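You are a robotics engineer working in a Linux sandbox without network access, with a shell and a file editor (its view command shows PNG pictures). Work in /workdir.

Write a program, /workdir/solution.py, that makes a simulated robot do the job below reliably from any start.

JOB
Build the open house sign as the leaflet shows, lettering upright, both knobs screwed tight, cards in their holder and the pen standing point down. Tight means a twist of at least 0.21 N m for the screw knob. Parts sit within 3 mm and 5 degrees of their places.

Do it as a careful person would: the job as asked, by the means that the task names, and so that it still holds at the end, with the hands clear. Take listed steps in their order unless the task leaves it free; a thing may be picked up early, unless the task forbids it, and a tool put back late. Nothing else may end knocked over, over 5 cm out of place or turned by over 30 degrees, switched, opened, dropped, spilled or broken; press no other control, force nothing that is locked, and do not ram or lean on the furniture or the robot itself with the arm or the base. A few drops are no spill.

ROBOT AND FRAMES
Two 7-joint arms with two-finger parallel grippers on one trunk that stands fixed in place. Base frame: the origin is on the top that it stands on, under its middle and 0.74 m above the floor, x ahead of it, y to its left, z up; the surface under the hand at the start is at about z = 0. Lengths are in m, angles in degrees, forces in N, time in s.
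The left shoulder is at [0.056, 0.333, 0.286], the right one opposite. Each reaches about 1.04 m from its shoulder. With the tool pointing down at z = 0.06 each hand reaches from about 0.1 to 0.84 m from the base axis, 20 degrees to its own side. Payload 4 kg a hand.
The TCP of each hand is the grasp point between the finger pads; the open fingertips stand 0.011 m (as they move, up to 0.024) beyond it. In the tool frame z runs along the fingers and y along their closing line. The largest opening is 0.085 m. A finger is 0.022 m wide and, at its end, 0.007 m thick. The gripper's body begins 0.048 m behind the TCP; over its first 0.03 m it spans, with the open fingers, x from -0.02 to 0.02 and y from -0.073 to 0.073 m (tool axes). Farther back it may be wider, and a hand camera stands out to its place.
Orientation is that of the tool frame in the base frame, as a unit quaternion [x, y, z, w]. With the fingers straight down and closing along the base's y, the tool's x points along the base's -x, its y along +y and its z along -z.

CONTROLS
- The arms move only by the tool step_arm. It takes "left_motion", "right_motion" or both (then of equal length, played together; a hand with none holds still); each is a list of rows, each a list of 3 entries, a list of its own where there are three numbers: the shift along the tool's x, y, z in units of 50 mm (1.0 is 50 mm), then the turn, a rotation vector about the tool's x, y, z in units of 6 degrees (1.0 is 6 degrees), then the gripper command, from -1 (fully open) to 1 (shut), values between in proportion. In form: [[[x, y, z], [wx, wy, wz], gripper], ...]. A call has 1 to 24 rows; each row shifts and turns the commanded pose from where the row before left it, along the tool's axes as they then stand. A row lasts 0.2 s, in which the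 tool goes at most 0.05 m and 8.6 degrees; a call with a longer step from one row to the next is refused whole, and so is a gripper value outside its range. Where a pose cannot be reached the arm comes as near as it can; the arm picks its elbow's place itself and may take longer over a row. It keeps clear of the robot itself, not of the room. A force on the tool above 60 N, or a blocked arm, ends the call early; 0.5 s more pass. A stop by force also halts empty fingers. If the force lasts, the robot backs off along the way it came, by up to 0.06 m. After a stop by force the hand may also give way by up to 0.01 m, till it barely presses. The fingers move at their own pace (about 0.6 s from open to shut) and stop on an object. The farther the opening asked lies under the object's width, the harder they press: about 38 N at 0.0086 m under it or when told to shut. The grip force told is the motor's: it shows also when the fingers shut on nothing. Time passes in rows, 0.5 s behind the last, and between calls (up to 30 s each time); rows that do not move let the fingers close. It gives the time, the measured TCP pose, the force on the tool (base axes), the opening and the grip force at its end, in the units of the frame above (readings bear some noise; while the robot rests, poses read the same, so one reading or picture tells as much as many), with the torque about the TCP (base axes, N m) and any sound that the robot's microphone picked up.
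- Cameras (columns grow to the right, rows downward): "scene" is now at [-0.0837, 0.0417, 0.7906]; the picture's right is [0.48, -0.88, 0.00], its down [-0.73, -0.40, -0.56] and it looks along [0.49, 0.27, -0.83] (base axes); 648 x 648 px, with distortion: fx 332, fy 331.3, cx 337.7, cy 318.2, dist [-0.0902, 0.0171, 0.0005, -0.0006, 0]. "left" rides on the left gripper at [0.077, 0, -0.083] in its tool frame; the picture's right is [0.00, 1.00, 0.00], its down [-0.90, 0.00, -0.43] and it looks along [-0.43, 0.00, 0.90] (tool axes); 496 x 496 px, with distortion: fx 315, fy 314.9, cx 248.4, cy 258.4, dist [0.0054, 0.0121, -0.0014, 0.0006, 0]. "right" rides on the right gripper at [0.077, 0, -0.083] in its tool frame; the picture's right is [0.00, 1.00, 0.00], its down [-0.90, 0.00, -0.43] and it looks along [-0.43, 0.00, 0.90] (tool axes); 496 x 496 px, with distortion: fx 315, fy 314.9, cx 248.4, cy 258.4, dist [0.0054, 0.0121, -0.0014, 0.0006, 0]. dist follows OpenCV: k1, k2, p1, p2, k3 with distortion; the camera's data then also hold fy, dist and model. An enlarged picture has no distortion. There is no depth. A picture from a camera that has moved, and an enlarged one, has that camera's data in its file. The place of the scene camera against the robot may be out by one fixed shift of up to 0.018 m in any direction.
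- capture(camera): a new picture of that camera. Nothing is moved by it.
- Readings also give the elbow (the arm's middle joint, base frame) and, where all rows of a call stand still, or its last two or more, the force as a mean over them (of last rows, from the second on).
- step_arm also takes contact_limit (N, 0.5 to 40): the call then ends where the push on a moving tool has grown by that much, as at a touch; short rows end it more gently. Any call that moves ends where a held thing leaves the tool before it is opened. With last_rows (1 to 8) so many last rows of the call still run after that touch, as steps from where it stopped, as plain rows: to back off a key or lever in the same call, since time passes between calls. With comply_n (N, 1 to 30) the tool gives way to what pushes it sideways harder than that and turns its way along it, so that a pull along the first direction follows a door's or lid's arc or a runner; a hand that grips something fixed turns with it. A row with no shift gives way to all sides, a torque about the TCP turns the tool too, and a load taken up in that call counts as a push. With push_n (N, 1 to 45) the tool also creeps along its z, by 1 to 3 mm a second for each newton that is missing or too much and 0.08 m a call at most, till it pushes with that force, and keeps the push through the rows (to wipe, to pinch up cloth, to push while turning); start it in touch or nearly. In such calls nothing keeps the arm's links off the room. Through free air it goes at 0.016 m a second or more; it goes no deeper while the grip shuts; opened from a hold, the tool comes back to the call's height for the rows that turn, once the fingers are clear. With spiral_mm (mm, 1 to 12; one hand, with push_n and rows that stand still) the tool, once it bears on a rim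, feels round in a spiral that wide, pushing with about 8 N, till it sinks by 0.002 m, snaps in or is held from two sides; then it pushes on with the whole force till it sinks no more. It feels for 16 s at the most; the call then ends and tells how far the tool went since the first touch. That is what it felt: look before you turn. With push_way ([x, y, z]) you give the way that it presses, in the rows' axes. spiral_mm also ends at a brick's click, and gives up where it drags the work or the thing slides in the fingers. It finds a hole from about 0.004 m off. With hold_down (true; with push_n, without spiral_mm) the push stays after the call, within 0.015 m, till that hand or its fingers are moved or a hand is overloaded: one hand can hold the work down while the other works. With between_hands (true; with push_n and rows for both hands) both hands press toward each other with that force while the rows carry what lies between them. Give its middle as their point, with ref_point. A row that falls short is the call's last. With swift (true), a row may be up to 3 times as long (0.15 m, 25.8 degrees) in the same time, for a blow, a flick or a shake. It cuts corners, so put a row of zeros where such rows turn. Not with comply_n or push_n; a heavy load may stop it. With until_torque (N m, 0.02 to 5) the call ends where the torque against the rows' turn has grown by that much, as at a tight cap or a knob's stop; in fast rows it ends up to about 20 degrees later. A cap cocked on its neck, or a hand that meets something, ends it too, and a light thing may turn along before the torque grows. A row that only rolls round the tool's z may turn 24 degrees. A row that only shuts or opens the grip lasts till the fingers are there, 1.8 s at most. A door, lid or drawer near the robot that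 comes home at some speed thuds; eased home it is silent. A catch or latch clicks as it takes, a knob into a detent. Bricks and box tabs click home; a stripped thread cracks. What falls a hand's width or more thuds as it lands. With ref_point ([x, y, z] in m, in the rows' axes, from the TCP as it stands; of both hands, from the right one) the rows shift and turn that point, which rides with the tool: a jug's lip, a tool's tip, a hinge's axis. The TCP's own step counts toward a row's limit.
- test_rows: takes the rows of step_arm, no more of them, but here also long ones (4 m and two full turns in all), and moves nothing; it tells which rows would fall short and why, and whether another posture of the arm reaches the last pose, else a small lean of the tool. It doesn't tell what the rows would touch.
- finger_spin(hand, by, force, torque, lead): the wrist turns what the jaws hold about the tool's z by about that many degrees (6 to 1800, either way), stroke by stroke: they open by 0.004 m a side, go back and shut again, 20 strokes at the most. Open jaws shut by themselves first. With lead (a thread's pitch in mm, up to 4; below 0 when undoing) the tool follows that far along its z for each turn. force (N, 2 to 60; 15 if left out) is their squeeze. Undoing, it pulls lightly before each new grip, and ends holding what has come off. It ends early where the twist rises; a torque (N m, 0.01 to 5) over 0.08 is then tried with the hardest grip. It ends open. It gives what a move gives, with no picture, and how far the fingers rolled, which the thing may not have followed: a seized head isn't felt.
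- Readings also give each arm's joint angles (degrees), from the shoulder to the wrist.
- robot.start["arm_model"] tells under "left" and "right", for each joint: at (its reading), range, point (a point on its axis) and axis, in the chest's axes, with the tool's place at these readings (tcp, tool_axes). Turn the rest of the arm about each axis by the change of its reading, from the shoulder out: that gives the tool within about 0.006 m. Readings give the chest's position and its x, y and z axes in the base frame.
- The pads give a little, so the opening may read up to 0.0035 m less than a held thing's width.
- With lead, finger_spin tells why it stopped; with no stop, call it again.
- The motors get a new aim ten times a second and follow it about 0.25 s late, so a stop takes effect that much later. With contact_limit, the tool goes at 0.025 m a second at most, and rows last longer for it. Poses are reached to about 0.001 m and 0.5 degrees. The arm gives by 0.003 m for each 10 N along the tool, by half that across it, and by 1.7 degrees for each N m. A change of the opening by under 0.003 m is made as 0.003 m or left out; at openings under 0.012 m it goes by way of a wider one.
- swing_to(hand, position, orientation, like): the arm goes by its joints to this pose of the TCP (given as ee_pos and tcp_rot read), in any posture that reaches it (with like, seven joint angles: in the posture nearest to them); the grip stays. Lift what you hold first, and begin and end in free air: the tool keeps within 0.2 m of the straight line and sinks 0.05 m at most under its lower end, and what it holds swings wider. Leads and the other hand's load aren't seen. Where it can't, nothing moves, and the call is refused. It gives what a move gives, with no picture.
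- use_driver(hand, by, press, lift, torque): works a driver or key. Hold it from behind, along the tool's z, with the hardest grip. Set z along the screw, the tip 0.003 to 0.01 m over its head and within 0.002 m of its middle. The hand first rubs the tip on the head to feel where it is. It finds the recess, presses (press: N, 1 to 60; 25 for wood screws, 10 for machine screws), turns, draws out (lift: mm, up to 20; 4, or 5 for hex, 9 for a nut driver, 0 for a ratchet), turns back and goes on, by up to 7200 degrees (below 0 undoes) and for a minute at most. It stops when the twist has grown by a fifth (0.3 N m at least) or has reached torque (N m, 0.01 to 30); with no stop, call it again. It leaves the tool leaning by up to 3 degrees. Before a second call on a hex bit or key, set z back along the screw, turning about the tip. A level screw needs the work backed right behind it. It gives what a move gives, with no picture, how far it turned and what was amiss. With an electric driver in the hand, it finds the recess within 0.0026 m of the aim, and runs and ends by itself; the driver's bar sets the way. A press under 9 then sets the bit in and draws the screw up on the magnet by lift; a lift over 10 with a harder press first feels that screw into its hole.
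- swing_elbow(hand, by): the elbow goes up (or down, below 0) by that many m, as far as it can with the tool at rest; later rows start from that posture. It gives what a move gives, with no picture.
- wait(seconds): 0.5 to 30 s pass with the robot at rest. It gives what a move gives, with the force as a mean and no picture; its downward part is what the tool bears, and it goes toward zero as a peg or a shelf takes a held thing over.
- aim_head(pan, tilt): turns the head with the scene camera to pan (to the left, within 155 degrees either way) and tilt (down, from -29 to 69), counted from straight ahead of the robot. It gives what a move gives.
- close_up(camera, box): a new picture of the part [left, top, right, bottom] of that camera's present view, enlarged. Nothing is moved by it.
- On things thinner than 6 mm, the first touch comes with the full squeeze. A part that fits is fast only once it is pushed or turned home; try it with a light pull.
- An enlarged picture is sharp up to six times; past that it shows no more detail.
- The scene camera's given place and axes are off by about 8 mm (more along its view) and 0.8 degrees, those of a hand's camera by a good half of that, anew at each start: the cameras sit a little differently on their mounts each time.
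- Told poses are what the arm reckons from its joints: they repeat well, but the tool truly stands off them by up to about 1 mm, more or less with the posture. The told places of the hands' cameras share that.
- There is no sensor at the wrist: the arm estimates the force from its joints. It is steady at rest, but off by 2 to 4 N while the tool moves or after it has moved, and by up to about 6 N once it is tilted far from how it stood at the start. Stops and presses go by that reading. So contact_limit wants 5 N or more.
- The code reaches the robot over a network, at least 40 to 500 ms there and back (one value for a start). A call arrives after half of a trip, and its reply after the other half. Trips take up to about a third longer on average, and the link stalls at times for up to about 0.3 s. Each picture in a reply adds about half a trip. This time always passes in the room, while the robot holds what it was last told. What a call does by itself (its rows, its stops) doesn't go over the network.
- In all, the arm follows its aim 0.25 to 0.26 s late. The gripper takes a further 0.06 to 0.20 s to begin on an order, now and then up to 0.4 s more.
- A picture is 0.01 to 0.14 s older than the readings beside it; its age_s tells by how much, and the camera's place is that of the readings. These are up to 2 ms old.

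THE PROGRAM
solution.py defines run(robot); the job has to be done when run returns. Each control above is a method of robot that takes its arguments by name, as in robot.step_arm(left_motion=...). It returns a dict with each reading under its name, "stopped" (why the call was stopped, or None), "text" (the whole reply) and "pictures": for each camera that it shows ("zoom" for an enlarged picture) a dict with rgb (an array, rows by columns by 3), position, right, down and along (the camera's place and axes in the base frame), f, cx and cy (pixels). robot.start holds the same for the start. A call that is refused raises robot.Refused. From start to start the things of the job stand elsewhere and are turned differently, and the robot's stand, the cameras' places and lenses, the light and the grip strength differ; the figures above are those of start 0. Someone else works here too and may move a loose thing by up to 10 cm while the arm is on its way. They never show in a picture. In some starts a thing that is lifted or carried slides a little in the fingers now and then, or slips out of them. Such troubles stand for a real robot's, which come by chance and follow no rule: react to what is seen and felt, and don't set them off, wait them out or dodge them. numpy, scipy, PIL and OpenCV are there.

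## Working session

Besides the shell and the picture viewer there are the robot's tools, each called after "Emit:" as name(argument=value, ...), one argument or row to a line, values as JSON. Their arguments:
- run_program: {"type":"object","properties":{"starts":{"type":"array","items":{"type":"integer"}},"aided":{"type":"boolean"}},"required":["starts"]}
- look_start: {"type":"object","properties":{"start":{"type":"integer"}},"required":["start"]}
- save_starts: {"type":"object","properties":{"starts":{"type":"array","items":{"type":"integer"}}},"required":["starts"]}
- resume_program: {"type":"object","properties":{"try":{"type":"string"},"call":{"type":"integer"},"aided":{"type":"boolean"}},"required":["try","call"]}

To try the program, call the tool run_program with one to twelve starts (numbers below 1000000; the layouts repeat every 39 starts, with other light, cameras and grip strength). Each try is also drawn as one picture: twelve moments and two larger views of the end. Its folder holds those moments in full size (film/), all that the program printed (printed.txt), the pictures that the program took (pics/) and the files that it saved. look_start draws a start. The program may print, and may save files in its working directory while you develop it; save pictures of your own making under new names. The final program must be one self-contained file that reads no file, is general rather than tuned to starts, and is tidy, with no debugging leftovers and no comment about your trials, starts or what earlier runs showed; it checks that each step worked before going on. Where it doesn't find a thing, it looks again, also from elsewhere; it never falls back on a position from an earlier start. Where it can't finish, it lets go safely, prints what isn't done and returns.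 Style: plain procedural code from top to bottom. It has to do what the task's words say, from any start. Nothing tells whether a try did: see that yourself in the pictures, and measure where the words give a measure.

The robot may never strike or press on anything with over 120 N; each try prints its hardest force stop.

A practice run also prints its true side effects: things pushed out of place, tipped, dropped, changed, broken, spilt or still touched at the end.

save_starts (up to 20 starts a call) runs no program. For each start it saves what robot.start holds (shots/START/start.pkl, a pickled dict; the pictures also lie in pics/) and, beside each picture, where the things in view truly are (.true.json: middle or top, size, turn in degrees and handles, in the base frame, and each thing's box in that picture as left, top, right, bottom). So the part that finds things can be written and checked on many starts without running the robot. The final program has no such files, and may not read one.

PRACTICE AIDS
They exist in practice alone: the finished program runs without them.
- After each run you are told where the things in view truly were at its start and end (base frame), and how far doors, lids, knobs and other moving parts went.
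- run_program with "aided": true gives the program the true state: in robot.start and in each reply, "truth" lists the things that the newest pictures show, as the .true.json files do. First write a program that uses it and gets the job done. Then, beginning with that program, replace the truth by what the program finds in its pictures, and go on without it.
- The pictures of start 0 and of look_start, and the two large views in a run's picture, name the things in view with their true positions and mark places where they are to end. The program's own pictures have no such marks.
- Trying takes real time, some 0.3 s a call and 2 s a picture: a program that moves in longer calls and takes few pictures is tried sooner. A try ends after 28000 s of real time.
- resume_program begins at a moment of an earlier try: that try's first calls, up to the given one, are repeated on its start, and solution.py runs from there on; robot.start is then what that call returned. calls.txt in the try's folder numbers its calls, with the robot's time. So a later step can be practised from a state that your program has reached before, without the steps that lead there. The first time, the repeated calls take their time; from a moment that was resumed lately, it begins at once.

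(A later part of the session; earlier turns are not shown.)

```bash
cd /workdir && cat src/d_parts.py && cat dry.py
```

```text
# ---------------------------------------------------------------- the parts of the kit
# Each part's frame has z up and y along the sign, as the part stands in the finished sign.

MAT_TOP, ROOM_ROUND_MAT = 0.008, 0.225
POST_X, POST_Y, POST_HEIGHT, STUD_TOP = 0.035, 0.098, 0.148, 0.167
RECESS, PEN_HOLE = (-0.03, 0.04, -0.007), (-0.03, -0.075, -0.018)
KNOB_SHAPE = [(0.0109, 0), (0.0109, 0.0124), (0.0147, 0.016), (0.0147, 0.028), (0.0102, 0.0344), (0.005, 0.0369)]
PEN_SHAPE = [(0.0035, 0), (0.0055, 0.003), (0.0055, 0.028), (0.0055, 0.12), (0.004, 0.128)]
UPRIGHT, ON_FACE, ON_END = [np.eye(4)], [turn(Y, 90)], [turn(X, 90)]
HALF_TURNS = [np.eye(4), turn(Z, 180)]
ALL_ROUND = [turn(Z, a) for a in range(0, 360, 15)]
SKEWS = [0, 7, -7, 15, -15, 24, -24, 34, -34, 45, -45]
BLOCK_SKEWS = [(a, 0, 0.0007 * abs(a), 0.035 - 0.0005 * abs(a) if a else 1) for a in SKEWS]


def grid(*axes):
    return np.stack(np.meshgrid(*axes, indexing='ij'), -1).reshape(-1, len(axes))


def steps(first, last, step):
    return np.linspace(first, last, int(np.ceil((last - first) / step - 1e-6)) + 1)


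def skeleton(solids, spacing):
    """Points along the edges of solids."""
    points = []
    for S, half in solids:
        inner = grid(*(steps(-h, h, spacing) for h in half))
        points.append(apply(S, inner[(np.abs(inner) > half - 1e-9).sum(1) >= 2]))
    return np.vstack(points)


def face_points(S, half):
    """Points well within the faces of a solid."""
    shares = grid(*[[-1, -0.7, -0.25, 0.25, 0.7, 1]] * 3)
    return apply(S, shares[(np.abs(shares) == 1).sum(1) == 1] * half)


def ways_to_grip(lo, hi, axis, points, leans, enough, seats=((0, 0, 0),)):
    """Tool poses that close across one axis of the box lo..hi, with one of its points at one of the tool's seats.

    Gives the poses, their widths, and their pad areas on the box as a share of what is enough."""
    lo, hi, across = np.array(lo), np.array(hi), np.eye(3)[axis]
    way = -Z if axis < 2 else X
    square = frame(R=np.c_[np.cross(across, way), across, way])
    attitudes = [turn(across, a) @ square @ flip @ inv(frame(seat)) for a in leans for flip in HALF_TURNS for seat in seats]
    poses = np.array([shifted(T, p + across * ((lo + hi) / 2 - p)) for p in points for T in attitudes])
    width = hi[axis] - lo[axis]
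    pad = grid(steps(-0.01, 0.01, 0.002), [0], fingertip(width) - steps(0.001, 0.037, 0.002))
    spots = pad @ poses[:, :3, :3].transpose(0, 2, 1) + poses[:, None, :3, 3]
    hold = ((spots > lo) & (spots < hi)).all(2).sum(1) * 4e-6 / enough
    return poses[hold > 0.6], np.full((hold > 0.6).sum(), width), hold[hold > 0.6]


def make_kind(colour, hull, edges=None, cores=None, outline=None, grips=(), **more):
    """All that is known of a kind of part.

    hull: boxes that hold it, the main one first; cores: boxes within it; outline: the box that it looks like;
    twins: turns that leave it the same; lookalikes: turns that leave its outline nearly the same;
    lies: how it may be found; rests: how it may be put down; rack: the boxes of the rack that it comes in;
    stands: how it may be put in that rack; bare: spots between its letters that would be on letters upside down;
    marks: spots of another colour; lumps: its convex pieces; bias: how much upright poses are favoured;
    mouth: the edges by which other parts are lined up with it; sharpness: the share of its edges that can show;
    slides: shifts after which some of its edges lie on others;
    skews: how far closing fingers may turn and tip it, how much wider they open for that, how far off its middle."""
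    hull = [solid(*box) for box in hull]
    kind = dict(colour=colour, hull=hull, middle=hull[0][0][:3, 3], skin=skeleton(hull, 0.016),
                cores=hull if cores is None else [solid(*box) for box in cores],
                outline=solid(*outline) if outline else hull[0],
                edges=np.vstack(edges or [box_edges(S[:3, 3] - half, S[:3, 3] + half) for S, half in hull]),
                twins=UPRIGHT, lookalikes=UPRIGHT, lies=UPRIGHT, rests=[], rack=[], marks=[], lumps=[],
                stands=UPRIGHT, bare=[], bias=0.0, sharpness=1.0, skews=[(0, 0, 0, 1)])
    half = kind['outline'][1]
    slides = np.outer(np.arange(0.004, max(0.45 * half.max(), 0.007), 0.004), np.eye(3)[np.argmax(half)])
    kind.update({'mouth': kind['edges'], 'slides': [0 * X, *slides, *-slides], **more})
    kind['paint'] = [(colour, face_points(*kind['outline']))] + kind['marks']
    if grips:
        poses, widths, holds = (np.concatenate(each) for each in zip(*(ways_to_grip(*grip) for grip in grips)))
        fits = clearance(poses, balls_at(widths + 0.007), hull, -1) > 0.002
        poses, widths, holds = poses[fits], widths[fits], holds[fits]
        sights = (kind['skin'] - (poses @ MOUNT)[:, None, :3, 3]) @ (poses @ MOUNT)[:, :3, :3]
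        unseen = (sights[..., 1] < -0.77 * sights[..., 2]).any(1)
        aside = norm((poses[:, :3, 3] + 0.006 * poses[:, :3, 2] - kind['middle'])[:, :2])
        kind.update(grasps=poses, widths=widths, asides=aside,
                    costs=12 * np.maximum(1 - holds, 0) ** 2 + 1.5 * unseen + (aside / 0.035) ** 2)
    return kind


def base_kind():
    body = [-0.065, -0.125, -0.026], [0.065, 0.125, 0]
    holes = [rectangle(POST_X, y, 0.0073, 0.0073) for y in (-POST_Y, POST_Y)]
    holes += [circle(*PEN_HOLE[:2], 0.006), rectangle(*RECESS[:2], 0.014, 0.051)]
    (near, right), _, (far, left), _ = holes[-1]
    cores = [(body[0], [0.065, 0.125, RECESS[2]]), (body[0], [near, 0.125, 0]), (body[0], [0.065, right, 0]),
             ([far, -0.125, -0.026], body[1]), ([-0.065, left, -0.026], body[1])]
    return make_kind('walnut', [body], [box_edges(*body)] + [rim_edges(hole, 0) for hole in holes], cores,
                     lookalikes=HALF_TURNS)


def leaflet_kind():
    kind = make_kind('white', [([-0.001, -0.21, 0], [0.001, 0.21, 0.31])], lies=[turn(Y, 31)])
    prop = solid([-0.001, -0.21, -0.27], [0.001, 0.21, 0], frame([0, 0, 0.31]) @ turn(Y, -38))
    kind['hull'] = kind['hull'] + [prop]
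    kind['skin'] = skeleton(kind['hull'], 0.05)
    return kind


def post_kind():
    body = [-0.01, -0.01, 0], [0.01, 0.01, POST_HEIGHT]
    tenon = [-0.007, -0.007, -0.018], [0.007, 0.007, 0]
    stud = [-0.004, -0.004, POST_HEIGHT], [0.004, 0.004, STUD_TOP]
    box = box_edges(*body)
    notched = (box[:, [1, 2, 4, 5]] == [0.01, POST_HEIGHT] * 2).all(1)
    notch = [(-0.01, 0.01), (-0.005, 0.01), (-0.005, 0.004), (0.005, 0.004), (0.005, 0.01), (0.01, 0.01)]
    edges = np.vstack([
        box[~notched], rim_edges(notch, POST_HEIGHT)[:-1], box_edges([-0.007, -0.007, -0.016], tenon[1]),
        unpainted(lathe_edges([(0.004, POST_HEIGHT), (0.004, STUD_TOP - 0.002), (0.003, STUD_TOP)], [2], 16)),
        [np.r_[x, 0.01, 0, x, 0.01, POST_HEIGHT - 0.01, Y, Y, 0, 0] for x in (-0.0036, 0.0036)]])
    points = grid([0], [0], [0.13, 0.115, 0.1, 0.085])
    return make_kind('white', [body, tenon, stud], [edges],
                     [body, ([-0.0028, -0.0028, POST_HEIGHT], [0.0028, 0.0028, STUD_TOP - 0.0005])],
                     grips=[(*body, axis, points, range(-90, 91, 15), 5e-4) for axis in (0, 1)],
                     lookalikes=ALL_ROUND[::2], lies=[frame(0.002 * Z)] + ON_FACE, rests=ON_FACE,
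                     stands=ALL_ROUND[::6], mouth=edges[edges[:, [2, 5]].min(1) >= POST_HEIGHT],
                     rack=[solid([-0.014, -0.014, -0.018], [0.014, 0.014, 0])])


def panel_kind(colour, height, sunk, bare):
    """A panel goes in by its faces. One that has fallen flat is taken by its edges and stood on end in its rack."""
    body = [-0.003, -0.093, 0], [0.003, 0.093, height]
    points = grid([0], steps(-0.024, 0.024, 0.006), height + steps(-0.006, 0.015, 0.003))
    along, steep = steps(-0.072, 0.072, 0.024), np.array([-54, -45, -36, 0, 36, 45, 54])
    grips = [(*body, 0, points, range(-24, 25, 3), 4e-4),
             (*body, 0, grid([0], along, height + np.array([0.002, 0.008, 0.011])), steep, 3e-4),
             (*body, 0, grid([0], along, [-0.002, -0.008, -0.011]), 180 + steep, 3e-4)]
    if height < WIDEST:
        corners = grid([-0.011, 0.011], [0], [fingertip(height)])
        grips.append((*body, 2, grid([-0.001, 0.001], along, [0]), [*steep, *180 + steep], 1.6e-5, corners))
    on_end = [frame([0, y, 0.093]) @ turn(X, tip) @ facing @ frame(-height / 2 * Z)
              for y in (-0.05, 0, 0.05) for tip in (90, -90) for facing in HALF_TURNS]
    front = np.c_[np.full(len(bare), -0.003), np.array(bare) / 1000]
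    return make_kind(colour, [body], grips=grips, lies=UPRIGHT + ON_FACE + ON_END, stands=UPRIGHT + on_end,
                     rests=[turn(Y, 90), turn(Y, -90)], lookalikes=[turn(Y, a) for a in (0, -25, 25, -50, 50)],
                     bare=np.vstack([front, front * [-1, -1, 1]]), rack=[solid([-0.011, -0.1, 0], [0.011, 0.1, sunk])])


def rail_kind():
    body = [-0.011, -0.118, 0], [0.011, 0.118, 0.01]
    holes = [rim_edges(circle(0, y, 0.0049), 0.01) for y in (-POST_Y, POST_Y)]
    points = grid([0], steps(-0.024, 0.024, 0.006), steps(0.006, 0.021, 0.003))
    return make_kind('white', [body], [box_edges(*body)] + holes,
                     grips=[(*body, 0, points, range(-24, 1, 6), 2.2e-4)], twins=HALF_TURNS,
                     lies=[frame(0.012 * Z)] + UPRIGHT, rests=UPRIGHT, lookalikes=[np.eye(4), turn(Y, 90)],
                     rack=[solid([-0.021, y - 0.006, -0.012], [0.021, y + 0.006, 0]) for y in (-0.059, 0.059)])


def knob_kind():
    band = [-0.015, -0.0025, 0.0155], [0.015, 0.0025, 0.0285]
    seats = grid([-0.005, 0, 0.005], [0], [0.005, 0.009, 0.013, 0.017])
    rings = [np.c_[circle(0, 0, r, 12), np.full(12, z)] for r, z in KNOB_SHAPE]
    return make_kind('brass', [([-0.015, -0.015, 0], [0.015, 0.015, 0.0373])], [lathe_edges(KNOB_SHAPE, [0])],
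                     [([-0.0075, -0.0075, 0], [0.0075, 0.0075, 0.034]), ([-0.01, -0.01, 0.016], [0.01, 0.01, 0.028])],
                     ([-0.0105, -0.0105, 0.005], [0.0105, 0.0105, 0.033]),
                     [(*band, 0, [0.022 * Z], steps(-180, 0, 7.5), 5.5e-5, seats),
                      ([-0.004, -0.004, 0], [0.004, 0.004, 0.037], 2, [0 * Z], [0], 9e-5, seats)],
                     twins=ALL_ROUND, rests=UPRIGHT + ON_END, sharpness=0.75,
                     lumps=[np.vstack(rings[:2]), np.vstack(rings[1:])],
                     skews=[(a, tip, 0.0001 * np.hypot(a, tip), 1) for tip in (0, 20, -20) for a in SKEWS])


def block_grips(body):
    """Grips by the faces from above or below, and by the upper and lower edge for a block that lies on a face."""
    height, along = body[1][2], steps(-0.048, 0.048, 0.008)
    off_face = np.outer([-1, 1], body[1][0] + np.array([0.004, 0.009, 0.011, 0.013])).ravel()
    return [(*body, 0, grid([0], along, steps(height - 0.021, height + 0.009, 0.005)), steps(-75, 0, 7.5), 3.5e-4),
            (*body, 0, grid([0], along[::2], [-0.003, 0.005]), [-150, -135, -120], 3.5e-4),
            (*body, 2, grid(off_face, along, [0]), [-45, -30, 0, 30, 45, 135, 150, 180, 210, 225], 1.7e-4)]


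def holder_kind():
    body = [-0.013, -0.05, 0], [0.013, 0.05, 0.028]
    return make_kind('black', [body], [box_edges(*body), rim_edges(rectangle(0, 0, 0.0081, 0.046), 0.028)],
                     grips=block_grips(body), bias=0.1, skews=BLOCK_SKEWS, twins=HALF_TURNS,
                     slides=grid([0, -0.005, 0.005], [0, -0.005, 0.005], [0]), sharpness=0.9,
                     lies=UPRIGHT + ON_END, rests=UPRIGHT + ON_END,
                     lookalikes=[turn(Y, a) for a in (0, -12, 12, -25, 25, 90, 180, 270)])


def cards_kind():
    body = [-0.007, -0.0445, 0], [0.007, 0.0445, 0.051]
    stripe = [np.r_[side * 0.007, -0.0445, 0.047, side * 0.007, 0.0445, 0.047, side * X, side * X, 0, 0]
              for side in (-1, 1)]
    return make_kind('white', [body], [box_edges(*body), stripe], grips=block_grips(body), twins=HALF_TURNS,
                     skews=BLOCK_SKEWS, lies=UPRIGHT + ON_FACE + ON_END, rests=UPRIGHT + ON_FACE + ON_END,
                     lookalikes=[np.eye(4), turn(Y, 10), turn(Y, -10), turn(X, 180)],
                     marks=[('teal', grid([-0.007, 0.007], steps(-0.04, 0.04, 0.01), [0.049]))])


def pen_kind():
    barrel = [-0.0055, -0.002, 0.03], [0.0055, 0.002, 0.118]
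    return make_kind('teal', [([-0.0055, -0.0055, 0], [0.0055, 0.0055, 0.128])],
                     [unpainted(lathe_edges(PEN_SHAPE[:3], [], 24)), lathe_edges(PEN_SHAPE[2:], [2], 24)],
                     [([-0.0038, -0.0038, 0.003], [0.0038, 0.0038, 0.12])],
                     ([-0.004, -0.004, 0.028], [0.004, 0.004, 0.126]),
                     [(*barrel, 0, grid([0], [0], [0.095, 0.11]), steps(-90, 0, 7.5), 9e-5,
                       grid([0], [0], [0.006, 0.014]))],
                     twins=ALL_ROUND, lies=UPRIGHT + ON_END, rests=ON_END, lookalikes=[np.eye(4), turn(X, 180)],
                     rack=[solid([-0.012, -0.012, 0], [0.012, 0.012, 0.022])])


def make_kit():
    """The things of the job, in the order in which they are looked for."""
    post, knob = post_kind(), knob_kind()
    red = panel_kind('red', 0.086, 0.03, [(-62, 60), (-61, 43), (-43, 43), (5, 59)])
    green = panel_kind('green', 0.03, 0.013, [(-49, 20), (-40, 9), (-4, 15), (-3, 10), (-3, 20), (29, 9), (60, 11)])
    blue = panel_kind('blue', 0.03, 0.013, [(-58, 18), (-54, 10), (-39, 10), (-27, 15), (-24, 20), (-9, 11), (-9, 16)])
    return {'mat': make_kind('grey', [([-0.14, -0.36, 0], [0.14, 0.36, MAT_TOP])]), 'base': base_kind(),
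            'leaflet': leaflet_kind(), 'red panel': red, 'green strip': green, 'blue strip': blue,
            'pen': pen_kind(), 'rail': rail_kind(), 'first post': post, 'second post': post,
            'first knob': knob, 'second knob': knob, 'holder': holder_kind(), 'cards': cards_kind()}
# dry run of planning and moving with perfect sight: python dry.py seed layouts...
exec(open('/workdir/off.py').read())
import traceback
KIT=make_kit(); W={}; LOG=[]; V='-v' in sys.argv
def truth(s):
    th={}
    for c in ['scene','left','right']:
        for t in json.load(open(f'/workdir/shots/{s}/pics/000_{c}.true.json'))['things']: th[(t['name'],tuple(t['centre']))]=t
    return lambda n:[t for k,t in sorted(th.items()) if k[0]==n]
def centred(name,R,c): return frame(np.array(c)-R[:3,:3]@KIT[name]['middle'],R[:3,:3])
def world(s,rng):
    g=truth(s); B=np.array(g('guest pen')[0]['centre'])*[1,1,0]+[-.13,.235,0]
    w={'mat':frame(B+[.06,0,0]),'base':frame(B+[0,0,.034]),'rail':frame(B+[.135,0,.02]),'first post':frame(B+[.16,.21,.026]),'second post':frame(B+[.16,.3,.026])@turn(Z,180),
       'red panel':frame(B+[.095,.255,.008]),'green strip':frame(B+[.03,.255,.008]),'blue strip':frame(B+[-.035,.255,.008]),'pen':frame(B+[.13,-.235,.008])}
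    L=(g('sign leaflet') or [dict(centre=B+[.32,0,.133],yaw=-90)])[0]
    w['leaflet']=centred('leaflet',turn(Z,L['yaw']+90)@turn(Y,31),np.array(L['centre'])-[0.018,0,0])
    for n,t in zip(('first knob','second knob'),g('screw knob')*2): w[n]=centred(n,turn(Z,rng.uniform(0,360))@turn(X,t['tilt']),t['centre'])
    for n in ('first knob','second knob'):
        if not g('sign leaflet') and w[n][0,3]>B[0]+.19:
            c=apply(w[n],KIT[n]['middle']); t=angle(w[n][:3,2],Z); w[n]=centred(n,turn(Z,rng.uniform(-50,50)+180*rng.integers(2))@turn(X,t),c)
            w['leaflet']=about(w['leaflet'][:3,3],turn(Z,rng.uniform(-6,6)))@w['leaflet']
            d=apply(inv(w['leaflet'])@w[n],np.vstack(KIT[n]['lumps']))[:,0].max()+.001
            w['leaflet']=shifted(w['leaflet'],X*d/w['leaflet'][0,0])
    for n,tn in (('holder','card holder'),('cards','business card pack')):
        t=g(tn)[0]; w[n]=centred(n,turn(Z,t['yaw']+90)@turn(Y,t['tilt']),t['centre'])
    cl=[solid([-.004,-.004,0],[.004,.004,.021],frame(B+[x,-.18,0])) for x in(-.03,.045)]+[solid([-.018,-.056,0],[.018,.056,.021],frame(B+[.045,-.285,0])),solid([-.06,-.075,0],[.06,.075,.15],frame(B+[.17,-.6,0]))]
    return w,cl
class Fake:
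    class Refused(Exception): pass
    def __init__(s,T): s.T=T; s.w=WIDEST; s.held=None; s.t=0; s.spins=0; s.start=s.read(); s.bad=set()
    def read(s,stopped=None):
        return {'left_ee_pos':s.T[:3,3].tolist(),'left_tcp_rot':Rotation.from_matrix(s.T[:3,:3]).as_quat().tolist(),'left_grip_width':s.w,'stopped':stopped,'left_joint angles':[0]*7,'t':s.t}
    def step_arm(s,left_motion,**o):
        path=[]
        for d,r,g in left_motion:
            assert norm(np.array(d))<=1.001 and (norm(np.array(r))*6<=8.6)
            s.T=s.T@nudge(np.r_[np.array(d)*.05,np.array(r)*6]); path.append(s.T); s.t+=0.2 if 'contact_limit' not in o else max(.2,norm(np.array(d))*2)
            want=(1-g)/2*WIDEST
            if g==1 and DEV.get('drag'):
                s.w=0
                if 'push_n' in o: W[DEV['name']]=shifted(W[DEV['name']],s.T[:3,:3]@np.array(d)*.05)
            elif g==1 and not s.held: s.held=(DEV['name'],things[DEV['name']]['gripped']); s.w=things[s.held[0]]['width']; DEV['picks']+=1
            if g<1: s.held=None; s.w=want
            if s.held: W[s.held[0]]=s.T@s.held[1]
        s.t+=.5; path=np.array(path); j=joints_for(path)
        lim=np.array([[-360,-128,-147,-360,-119,-174],[360,128,147,360,119,174]])
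        if ((j<lim[0])|(j>lim[1])).any() or not np.allclose(tools_for(j),path,atol=2e-3): s.bad.add('JOINTS %s %s'%(DEV['name'],j[np.argmax(((j<lim[0])|(j>lim[1])).any(1))].round()))
        if 'contact_limit' in o and s.held and DEV['seat'] is not None: path=path[(path@s.held[1])[:,2,3]>DEV['seat']]
        for lab,sol in [('robot',ROBOT_BODY),('walls',walls()),('racks',racks()),('clutter',DEV['cl'])]+[(n,placed(W[n],KIT[n]['hull'])) for n in W if n!=DEV['name']]:
            if len(path) and clearance(path,balls_at(s.w),sol).min()<0: s.bad.add('HIT %s on %s %s w%.3f in %s'%(DEV['name'],lab,path[np.argmin(clearance(path,balls_at(s.w),sol))][:3,3].round(3),s.w,'/'.join(f.name+str(f.lineno) for f in traceback.extract_stack()[-4:-2])))
        if 'contact_limit' in o and s.held and DEV['seat'] is not None:
            dz=DEV['seat']-W[s.held[0]][2,3]
            if dz>0: s.T=shifted(s.T,dz*Z); W[s.held[0]]=s.T@s.held[1]; return s.read('contact')
        return s.read()
    def wait(s,seconds): s.t+=seconds; return s.read()
    def finger_spin(s,**a):
        dz=W[DEV['name']][2,3]-.191; s.T=shifted(s.T,-dz*Z); W[DEV['name']][2,3]=.191; s.held=None; return dict(s.read('torque asked'),**{'fingers rolled':100})
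DEV={}
def inspect(name,earlier=()): things[name].update(pose=W[name].copy(),sure=True); note_rack(name); return True
confirm=inspect
def measure_load(hosts=()):
    things[hand['load'][0]]['pose']=W[hand['load'][0]].copy(); return np.eye(4)
def look(*a): return None
def find_sign_again(): pass
def park_right_arm(): pass
def survey():
    for n in things: things[n]['pose']=W[n].copy(); note_rack(n)
    clutter[:]=DEV['cl']
    for n in LOOSE: locate(n)
_lower,_bring,_plan,_release=lower_into,bring,plan_move,release
def lower_into(place,seat,feel):
    DEV['seat']=place['pose'][2,3]+(.0082+.0018*(norm(feel)>.003))*place['axial']; r=_lower(place,seat,feel); DEV['seat']=None; return r
_drag,_touch=drag_clear,lower_by_touch
def drag_clear(name):
    DEV['drag']=True
    try: _drag(name); LOG.append('drag '+name); W[name]=rest_flat(name,W[name])
    finally: DEV['drag']=False
def rest_flat(name,pose):
    p=max((about(apply(pose,KIT[name]['middle']),turn(unit(np.cross(u,Z)),angle(u,Z)))@pose for u in [pose[:3,k]*sg for k in range(3) for sg in(1,-1)] if angle(u,Z)<46),key=lambda p:0,default=pose) if 'knob' not in name else pose
    pts=apply(p,KIT[name]['edges'][:,:3]); return shifted(p,Z*(floor_at(pts[:,:2]).max()-pts[:,2].min()))
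def lower_by_touch():
    if DEV.get('drag'): follow([shifted(hand['aim'],-0.05*Z)])
    else: _touch()
def bring(name,*a): DEV['name']=name; _bring(name,*a)
def plan_move(name,goals,onward):
    first=not onward; r=_plan(name,goals,onward)
    if first:
        DEV['costs'].append('%s:%.0f'%(''.join(w[0] for w in name.split()) if ' ' in name else name[:3],r['cost']))
        if V: _print(name,'cost %.1f'%r['cost'],r['tool'][:3,3],'lean %.0f cam %.0f'%(angle(r['tool'][:3,2],-Z),heading(r['tool'][:3,0])),r['place']['pose'][:3,3],'t%.0f'%angle(r['place']['pose'][:3,2],Z))
    return r
_print=print
def print(*a): LOG.append(' '.join(map(str,a)))
def dry(s,seed,change=None):
    rng=np.random.default_rng([s,seed]); w,cl=world(s,rng); W.clear(); W.update(w); LOG.clear(); things.clear(); clutter.clear()
    DEV.update(drag=False,cl=cl,picks=0,name='',seat=None,costs=[])
    if change: change(rng)
    st=pickle.load(open('/workdir/shots/%d/start.pkl'%s,'rb')); robot=Fake(frame(st['left_ee_pos'],Rotation.from_quat(st['left_tcp_rot']).as_matrix())); t=time.time()
    try: run(robot)
    except Exception: traceback.print_exc()
    ok=all(things[n]['done'] for n in ORDER)
    _print(s,'OK' if ok else 'FAIL','picks',DEV['picks'],'t %.0f cpu %.0f'%(robot.t,time.time()-t),' '.join(c for c in DEV['costs'] if float(c.split(':')[1])>12),sorted(robot.bad)[:3] or '',sorted(set(LOG)) or '',flush=True)
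_mk=make_kit
def make_kit(): return KIT
if __name__=='__main__':
    args=[int(a) for a in sys.argv[1:] if a!='-v']
    for s in args[1:] or range(39): dry(s,args[0])
```

```bash
cd /workdir && cat src/h_plan.py && cat src/c_arm.py
```

```text
# ---------------------------------------------------------------- choosing grasps and places

PICK_PLAY, RELEASE_PLAY, REGRASP_COST = 0.013, 0.009, 8.0


def make_place(pose, entry=0.0, hosts=(), aside=(0, 0, 0), cost=0.0, give=6.0, axial=False):
    """A pose for a part.

    entry: how deep it sinks into its hosts; aside: a step out from under an overhang; give: how far it may lean
    as it goes in; axial: it is to be screwed on."""
    way = [0 * Z, (entry + (0.03 if axial else 0.014)) * Z]
    if any(aside):
        way[1:] = (entry + 0.008) * Z, (entry + 0.014) * Z + aside
    return dict(pose=pose, entry=entry, hosts=hosts, way=np.array(way), cost=cost, give=give, axial=axial, go=shifted)


def backed_off(tools, shift):
    """Poses of the tool moved by a shift whose rise is slanted so that it runs along the pads."""
    along = Z - tools[..., 2, 1:2] * tools[..., :3, 1]
    tools = tools.copy()
    tools[..., :3, 3] += shift + shift[2] * (along / along[..., 2:] - Z)
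    return tools


def tool_costs(tools, widths, place, play, solids):
    """What it costs to have the hand at these poses, and to come and go there; infinite where it cannot be."""
    costs = 0.7 * (1 - tools[:, 2, 2] ** 2) / tools[:, 2, 2] ** 2 + 6 * tools[:, 2, 1] ** 2
    way = np.vstack([place['way'], place['way'][-1] + 0.1 * Z])
    for shift in way:
        costs += strain(place['go'](tools, shift)) * (1 if shift[2] == 0 else 0.3)
    gaps = np.where(costs < np.inf, 0.04, 0)
    stops = [(way[0], 0)] + [(shift, play) for a, b in zip(way, way[1:])
                             for shift in np.linspace(a, b, 1 + int(np.ceil(norm(b - a) / 0.02)), endpoint=False)]
    for shift, wider in stops:
        live = gaps > 0.001
        if live.any():
            there = place['go'](tools[live], shift)
            gaps[live] = np.minimum(gaps[live], clearance(there, balls_at(widths[live] + wider), solids))
    return np.where(gaps > 0.001, costs + (np.maximum(0.008 - gaps, 0) / 0.0025) ** 2, np.inf)


def place_costs(name, place, play, grasps, widths):
    """The cost of each grasp with the part at the place, and the tool's pose for it."""
    twins = np.array(things[name]['kind']['twins'])
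    tools = place['pose'] @ twins[:, None] @ grasps
    costs = np.full(tools.shape[:2], np.inf)
    fair = (tools[..., 2, 2] < (-0.96 if place['axial'] else -0.45)) & (np.abs(tools[..., 2, 1]) < (0.5 if len(twins) > 2 else 0.8))
    if fair.any():
        widths = np.broadcast_to(widths, fair.shape)[fair]
        costs[fair] = tool_costs(tools[fair], widths, place, play, obstacles(name))
        costs[fair] += norm(tools[fair][:, :3, 0] - hand['aim'][:3, 0]) * 0.4
    if place['axial']:
        costs += 50 * (1 + tools[..., 2, 2]) + 400 * norm(grasps[:, :2, 3])
    best = np.argmin(costs, 0)
    return costs.min(0) + place['cost'], tools[best, np.arange(len(grasps))]


def free_spots(name, count=6):
    """Level spots on or by the mat with room for a part and a hand, away from where the sign is built."""
    radius = norm(things[name]['kind']['hull'][0][1])
    spots = grid(steps(-0.22, 0.22, 0.01), steps(-0.45, 0.45, 0.01)) + things['mat']['pose'][:2, 3]
    within = over('mat', spots)
    spots = spots[(np.abs(within) > radius + 0.005) & (within > -radius - 0.025)]
    tools = np.array([frame([*at, z + 0.025]) @ DOWN for at, z in zip(spots, floor_at(spots))])
    solids = [(S, half) for S, half in obstacles(name) if S[2, 3] + half[2] > MAT_TOP + 0.001]
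    solids.append(solid([-0.065, -0.125, 0], [0.065, 0.125, 0.2], things['base']['pose']))
    room = clearance(tools, np.array([[0, 0, 0.01, radius + 0.005], [0, 0, -0.12, 0.06]]), solids, -1)
    merit = np.minimum(room, 0.02) + 0.01 * (floor_at(spots) > 0) - 0.05 * abs(norm(spots - SHOULDER[:2]) - 0.45)
    chosen = []
    while len(chosen) < count and merit.max() > -0.5:
        chosen.append(spots[np.argmax(merit)])
        merit[norm(spots - chosen[-1]) < 0.08] = -1
    return chosen


def resting_places(name, rests):
    kind, places = things[name]['kind'], []
    for at in free_spots(name):
        for rest in rests:
            yaws = np.arange(0, 360 / len(kind['twins']) if rest[2, 2] > 0.99 else 360, 30.0)
            cost = 2.0 * (over('mat', at) < 0) + 3 * norm(at - things[name]['pose'][:2, 3])
            places += [make_place(pose, cost=cost) for pose in resting(kind, rest, np.tile(at, (len(yaws), 1)), yaws)]
    return places


def whence(name, goals):
    """The place from which a part is to be taken."""
    thing = things[name]
    near = min(goals, key=lambda goal: norm(goal['pose'][:3, 3] - thing['pose'][:3, 3]))
    if near['hosts'] and norm(near['pose'][:2, 3] - thing['pose'][:2, 3]) < 0.015:
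        sunk = max(near['pose'][2, 3] + near['entry'] - thing['pose'][2, 3], 0)
        return dict(make_place(thing['pose'], sunk, aside=(near['way'][-1] - near['way'][1]) * [1, 1, 0]), go=backed_off)
    return dict(make_place(thing['pose'], 0.03), go=backed_off)


def add_rests(name, onward):
    """Adds places to put the part down on its way, with what it costs to get from them to a goal."""
    kind = things[name]['kind']
    rests = things[name]['homes'] + resting_places(name, kind['rests'])
    if not rests:
        return
    at_rest = np.array([place_costs(name, rest, PICK_PLAY, kind['grasps'], kind['widths'])[0] for rest in rests])
    best = np.min(onward['costs'], 0)
    for _ in range(3):
        by_rest = at_rest + (at_rest + kind['costs'] + best).min(1, keepdims=True) + REGRASP_COST
        best = np.minimum(best, by_rest.min(0))
    onward['places'] += rests
    onward['costs'] += list(by_rest)


def plan_move(name, goals, onward):
    """Chooses a grasp and where to put the part: at a goal, or at a rest from which the goal is in reach.

    onward keeps what has been worked out about the goals and rests from call to call. Where there is no room for
    a square grip, the part is gripped askew, and the fingers turn it as they close."""
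    thing, kind = things[name], things[name]['kind']
    grasps = kind['grasps'], kind['widths']
    if not onward:
        onward.update(places=list(goals), grasp=[],
                      costs=[place_costs(name, goal, RELEASE_PLAY, *grasps)[0] for goal in goals])
    for skew, tip, wider, farthest in kind['skews']:
        start, openings = whence(name, goals), np.minimum(kind['widths'] + PICK_PLAY + wider, WIDEST)
        askew = turn(Z, skew) @ turn(unit(np.cross(Z, thing['pose'][:3, 2])), tip)
        start['pose'] = about(apply(thing['pose'], kind['middle']), askew) @ thing['pose']
        costs, tools = place_costs(name, start, PICK_PLAY + wider, *grasps)
        costs += np.where(kind['asides'] < farthest, kind['costs'] + thing['doubts'], np.inf)
        costs[clearance(tools, balls_at(openings), placed(thing['pose'], kind['cores']), -1) < 0.0015] = np.inf
        if np.min(costs + onward['costs']) > 3 * REGRASP_COST and len(onward['places']) == len(goals):
            add_rests(name, onward)
        totals = costs + onward['costs']
        totals[:, onward['grasp']] -= 4
        place, grasp = np.unravel_index(np.argmin(totals), totals.shape)
        if totals[place, grasp] < np.inf:
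            onward['grasp'] = thing['grasp'] = [grasp]
            return dict(tool=tools[grasp], width=kind['widths'][grasp], opening=openings[grasp],
                        askew=wider > 0, start=start, place=onward['places'][place], cost=totals[place, grasp])
    raise NoGrip('there is no way to grip the ' + name)


def place_for_load(places):
    """The best of the places for the part as it sits in the hand, with its pose there; None if none will do."""
    name, within = hand['load']
    width = np.array([grip_width()])
    options = [place_costs(name, place, RELEASE_PLAY, inv(within)[None], width) + (place,) for place in places]
    cost, tool, place = min(options, key=lambda option: option[0][0], default=([np.inf], None, None))
    return dict(place, pose=tool[0] @ within) if cost[0] < np.inf else None


def leaning_place(place):
    """The part's pose at the place, leaning within its give if the hand needs that; None if that is not enough."""
    name, within = hand['load']
    width = np.array([grip_width()] * 5)
    leans = np.array([0, 0.5, -0.5, 1, -1]) * place['give']
    poses = np.array([about(place['pose'][:3, 3], turn(hand['aim'][:3, 1], lean)) @ place['pose'] for lean in leans])
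    costs = tool_costs(poses @ inv(within), width, place, RELEASE_PLAY, obstacles(name))
    costs += 8 * (leans / place['give']) ** 2
    return poses[np.argmin(costs)] if costs.min() < np.inf else None


def plan_drag(name):
    """Chooses a pose in which the shut fingers press on a lying part, and a shift that gives the part more room."""
    pose, outline = things[name]['pose'], things[name]['kind']['outline']
    skin, solids = apply(pose, skeleton([outline], 0.006)) + 0.002 * Z, obstacles(name)
    middle = (pose @ outline[0])[:3, 3]
    shifts = np.array([apply(turn(Z, a), far * X) for a in range(0, 360, 15) for far in (0.03, 0.05, 0.07, 0.1)])
    caught = buried(skin + np.multiply.outer(steps(0, 1, 0.05), shifts)[:, :, None], solids).mean(2)
    footprint = np.c_[skin[:, :2], np.tile([MAT_TOP + 0.003, 0], (len(skin), 1))]
    balls = np.vstack([footprint, [*middle[:2], 0.12, 0.05]])
    room = clearance(np.array([frame(shift) for shift in shifts]), balls, obstacles(name, 'mat'), -1)
    uneven = np.array([np.ptp(floor_at(skin[:, :2] + shift[:2])) for shift in shifts])
    merits = np.minimum(room, 0.03) - 0.15 * norm(shifts) - uneven - (caught.max(0) > caught[0] + 0.01)
    top = [*middle[:2], heights(middle[None, :2], placed(pose, [outline]))[0]]
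    tools = np.array([frame(top) @ yaw @ turn(Y, lean) @ DOWN @ frame([np.sign(lean) * 0.011, 0, -fingertip(0)])
                      for yaw in ALL_ROUND for lean in (0, -20, 20, -40, 40)])
    if np.ptp(skin[:, 2]) < 0.06 and caught[0, 0] < 0.15:
        for shift in shifts[np.argsort(-merits)[:np.sum(merits > -0.5)]]:
            costs = sum(tool_costs(shifted(tools, share * shift), np.zeros(len(tools)), make_place(pose), 0, solids)
                        for share in (0, 0.5, 1))
            if costs.min() < np.inf:
                return tools[np.argmin(costs)], shift
    raise NoGrip('there is no way to grip the ' + name)

# ---------------------------------------------------------------- the arm's shape and reach

SHOULDER = np.array([0.06, 0.33, 0.286])
UPPER_ARM, FOREARM, HAND, SIDESTEP = 0.4208, 0.3143, 0.3095, 0.0246
JOINT_LOW = np.array([-150, -60, 10, -105, 8, -165])
JOINT_HIGH = np.array([100, 100, 144.5, 105, 112, 165])
DOWN = turn(Y, 180)
MOUNT = frame([0.077, 0, -0.0827]) @ turn(Z, 90) @ turn(X, -25.5)
WIDEST = 0.0853
# the left arm's foot with the room that the robot keeps round it, and the head's mast
ROBOT_BODY = [solid([-0.0152, -0.0568, 0], [0.0152, 0.0568, 0.34], frame([0.0615, 0.332, 0]) @ turn(Z, a))
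              for a in range(0, 180, 30)] + [solid([-0.05, -0.045, 0], [0.06, 0.045, 0.9])]
RIGHT_ARM = [solid([0, -0.6, 0], [0.22, -0.27, 0.8]), solid([0, -0.6, 0.38], [0.6, -0.42, 0.8])]


def fingertip(width):
    """How far the fingers end beyond the TCP."""
    return np.sqrt(0.0575 ** 2 - (width / 2 - 0.0057) ** 2) - 0.033


def chain(a, b, count, xs, radius):
    """Balls along a finger's link from a to b (both given as y, z)."""
    return [(x, y, z, radius) for y, z in np.linspace(a, b, count) for x in xs]


def hand_balls(width):
    """The gripper, its camera and the wrist as balls (x, y, z, radius) in the tool's frame."""
    w, tip = width / 2, fingertip(width)
    crank = 0.8 * (1 - width / WIDEST)
    knuckle = (0.0306 + 0.0317 * np.cos(crank - 0.12), -0.0835 + 0.0317 * np.sin(crank - 0.12))
    joint = (w + 0.0257, tip - 0.052)
    finger = (chain((w, tip), (w + 0.0065, tip), 2, (-0.011, 0, 0.011), 0)
              + chain((w + 0.0033, tip - 0.007), (w + 0.0033, tip - 0.034), 4, (-0.0077, 0.0077), 0.0033)
              + chain((w + 0.008, tip - 0.011), (w + 0.008, tip - 0.035), 3, (-0.003, 0.003), 0.005)
              + chain((w + 0.016, tip - 0.044), joint, 2, (0,), 0.008)
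              + chain(joint, knuckle, 5, (0,), 0.0075)
              + chain((0.046, -0.08), (0.046, -0.08), 1, (0,), 0.012)
              + chain((w + 0.0085, tip - 0.0445), (0.0132, -0.0775), 3, (-0.0135, 0.0135), 0.006))
    side = finger + [(-0.015, 0.022, -0.08, 0.016), (0.015, 0.022, -0.08, 0.016), (0.058, 0.025, -0.175, 0.025)]
    middle = ([(0, 0, -0.1, 0.038), (0.083, 0, -0.097, 0.021), (0.055, 0, -0.112, 0.014),
               (-0.04, 0, -0.105, 0.02), (-0.04, 0, -0.128, 0.02)]
              + [(0, 0, z, 0.046) for z in (-0.135, -0.17, -0.21, -0.25)] + [(0, 0, -HAND, 0.06)])
    return np.vstack([side, np.array(side) * [1, -1, 1, 1], middle])


HAND_BALLS = np.array([hand_balls(mm / 1000) for mm in range(86)], np.float32)


def balls_at(width):
    return HAND_BALLS[np.clip(np.round(np.asarray(width) * 1000).astype(int), 0, 85)]


def clearance(tools, balls, solids, floor=0.0):
    """The least gap (up to 0.04 m) between the balls and the table or the solids, for each pose of the tool."""
    tools = tools.astype(np.float32)
    centres = balls[..., :3].astype(np.float32) @ tools[:, :3, :3].transpose(0, 2, 1) + tools[:, None, :3, 3]
    radii = np.broadcast_to(balls[..., 3], centres.shape[:2])
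    least = np.minimum((centres[..., 2] - radii).min(1) - floor, 0.04)
    lo, hi = centres.min(0) - radii[0, :, None] - 0.04, centres.max(0) + radii[0, :, None] + 0.04
    for S, half in solids:
        span = np.abs(S[:3, :3]) @ half
        near = ((lo < S[:3, 3] + span) & (hi > S[:3, 3] - span)).all(1)
        if near.any():
            q = np.abs((centres[:, near] - np.float32(S[:3, 3])) @ np.float32(S[:3, :3])) - np.float32(half)
            outside = np.maximum(q, 0)
            gaps = np.sqrt(np.einsum('nki,nki->nk', outside, outside)) - radii[:, near]
            least = np.minimum(least, np.where(gaps > 0, gaps, -1).min(1))
    return least


def turns(axis, degrees):
    return Rotation.from_rotvec(np.radians(degrees)[:, None] * axis).as_matrix()


def joints_for(tools):
    """Angles of joints 1, 2, 4, 5, 6 and 7 for poses of the tool, with the elbow up and joint 3 at zero."""
    x, y, h = (tools[:, :3, 3] - HAND * tools[:, :3, 2] - SHOULDER).T
    r = np.sqrt(np.maximum(x * x + y * y - SIDESTEP ** 2, 1e-6))
    d = np.hypot(r, h)
    lift = np.arccos(np.clip((UPPER_ARM ** 2 + d * d - FOREARM ** 2) / (2 * UPPER_ARM * d), -1, 1))
    bend = np.arccos(np.clip((d * d - UPPER_ARM ** 2 - FOREARM ** 2) / (2 * UPPER_ARM * FOREARM), -1, 1))
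    j1, j2, j4 = np.degrees([np.arctan2(SIDESTEP, r) - np.arctan2(y, x), np.arctan2(r, h) - lift, bend])
    W = turns(Y, -j2 - j4) @ turns(Z, j1) @ tools[:, :3, :3]
    j5, j6, j7 = np.degrees([np.arctan2(W[:, 1, 2], W[:, 0, 2]), np.arccos(np.clip(W[:, 2, 2], -1, 1)),
                             np.arctan2(-W[:, 2, 1], W[:, 2, 0])])
    return np.c_[j1, j2, j4, j5, j6, j7]


def tools_for(joints):
    j1, j2, j4, j5, j6, j7 = joints.T
    plane = turns(Z, -j1)
    upper, fore = plane @ turns(Y, j2), plane @ turns(Y, j2 + j4)
    tools = np.tile(np.eye(4), (len(joints), 1, 1))
    tools[:, :3, :3] = fore @ turns(Z, j5) @ turns(Y, j6) @ turns(Z, j7 + 180)
    tools[:, :3, 3] = (SHOULDER + SIDESTEP * plane[:, :, 1] + UPPER_ARM * upper[:, :, 2] + FOREARM * fore[:, :, 2]
                       + HAND * tools[:, :3, 2])
    return tools


def strain(tools):
    """Zero for poses that the arm reaches with ease, more near its limits, infinite beyond them."""
    joints = joints_for(tools)
    spare = np.minimum(joints - JOINT_LOW, JOINT_HIGH - joints) / [20, 20, 7, 30, 15, 25]
    return np.where(spare.min(1) < 0, np.inf, (np.maximum(1 - spare, 0) ** 2).sum(1))
```

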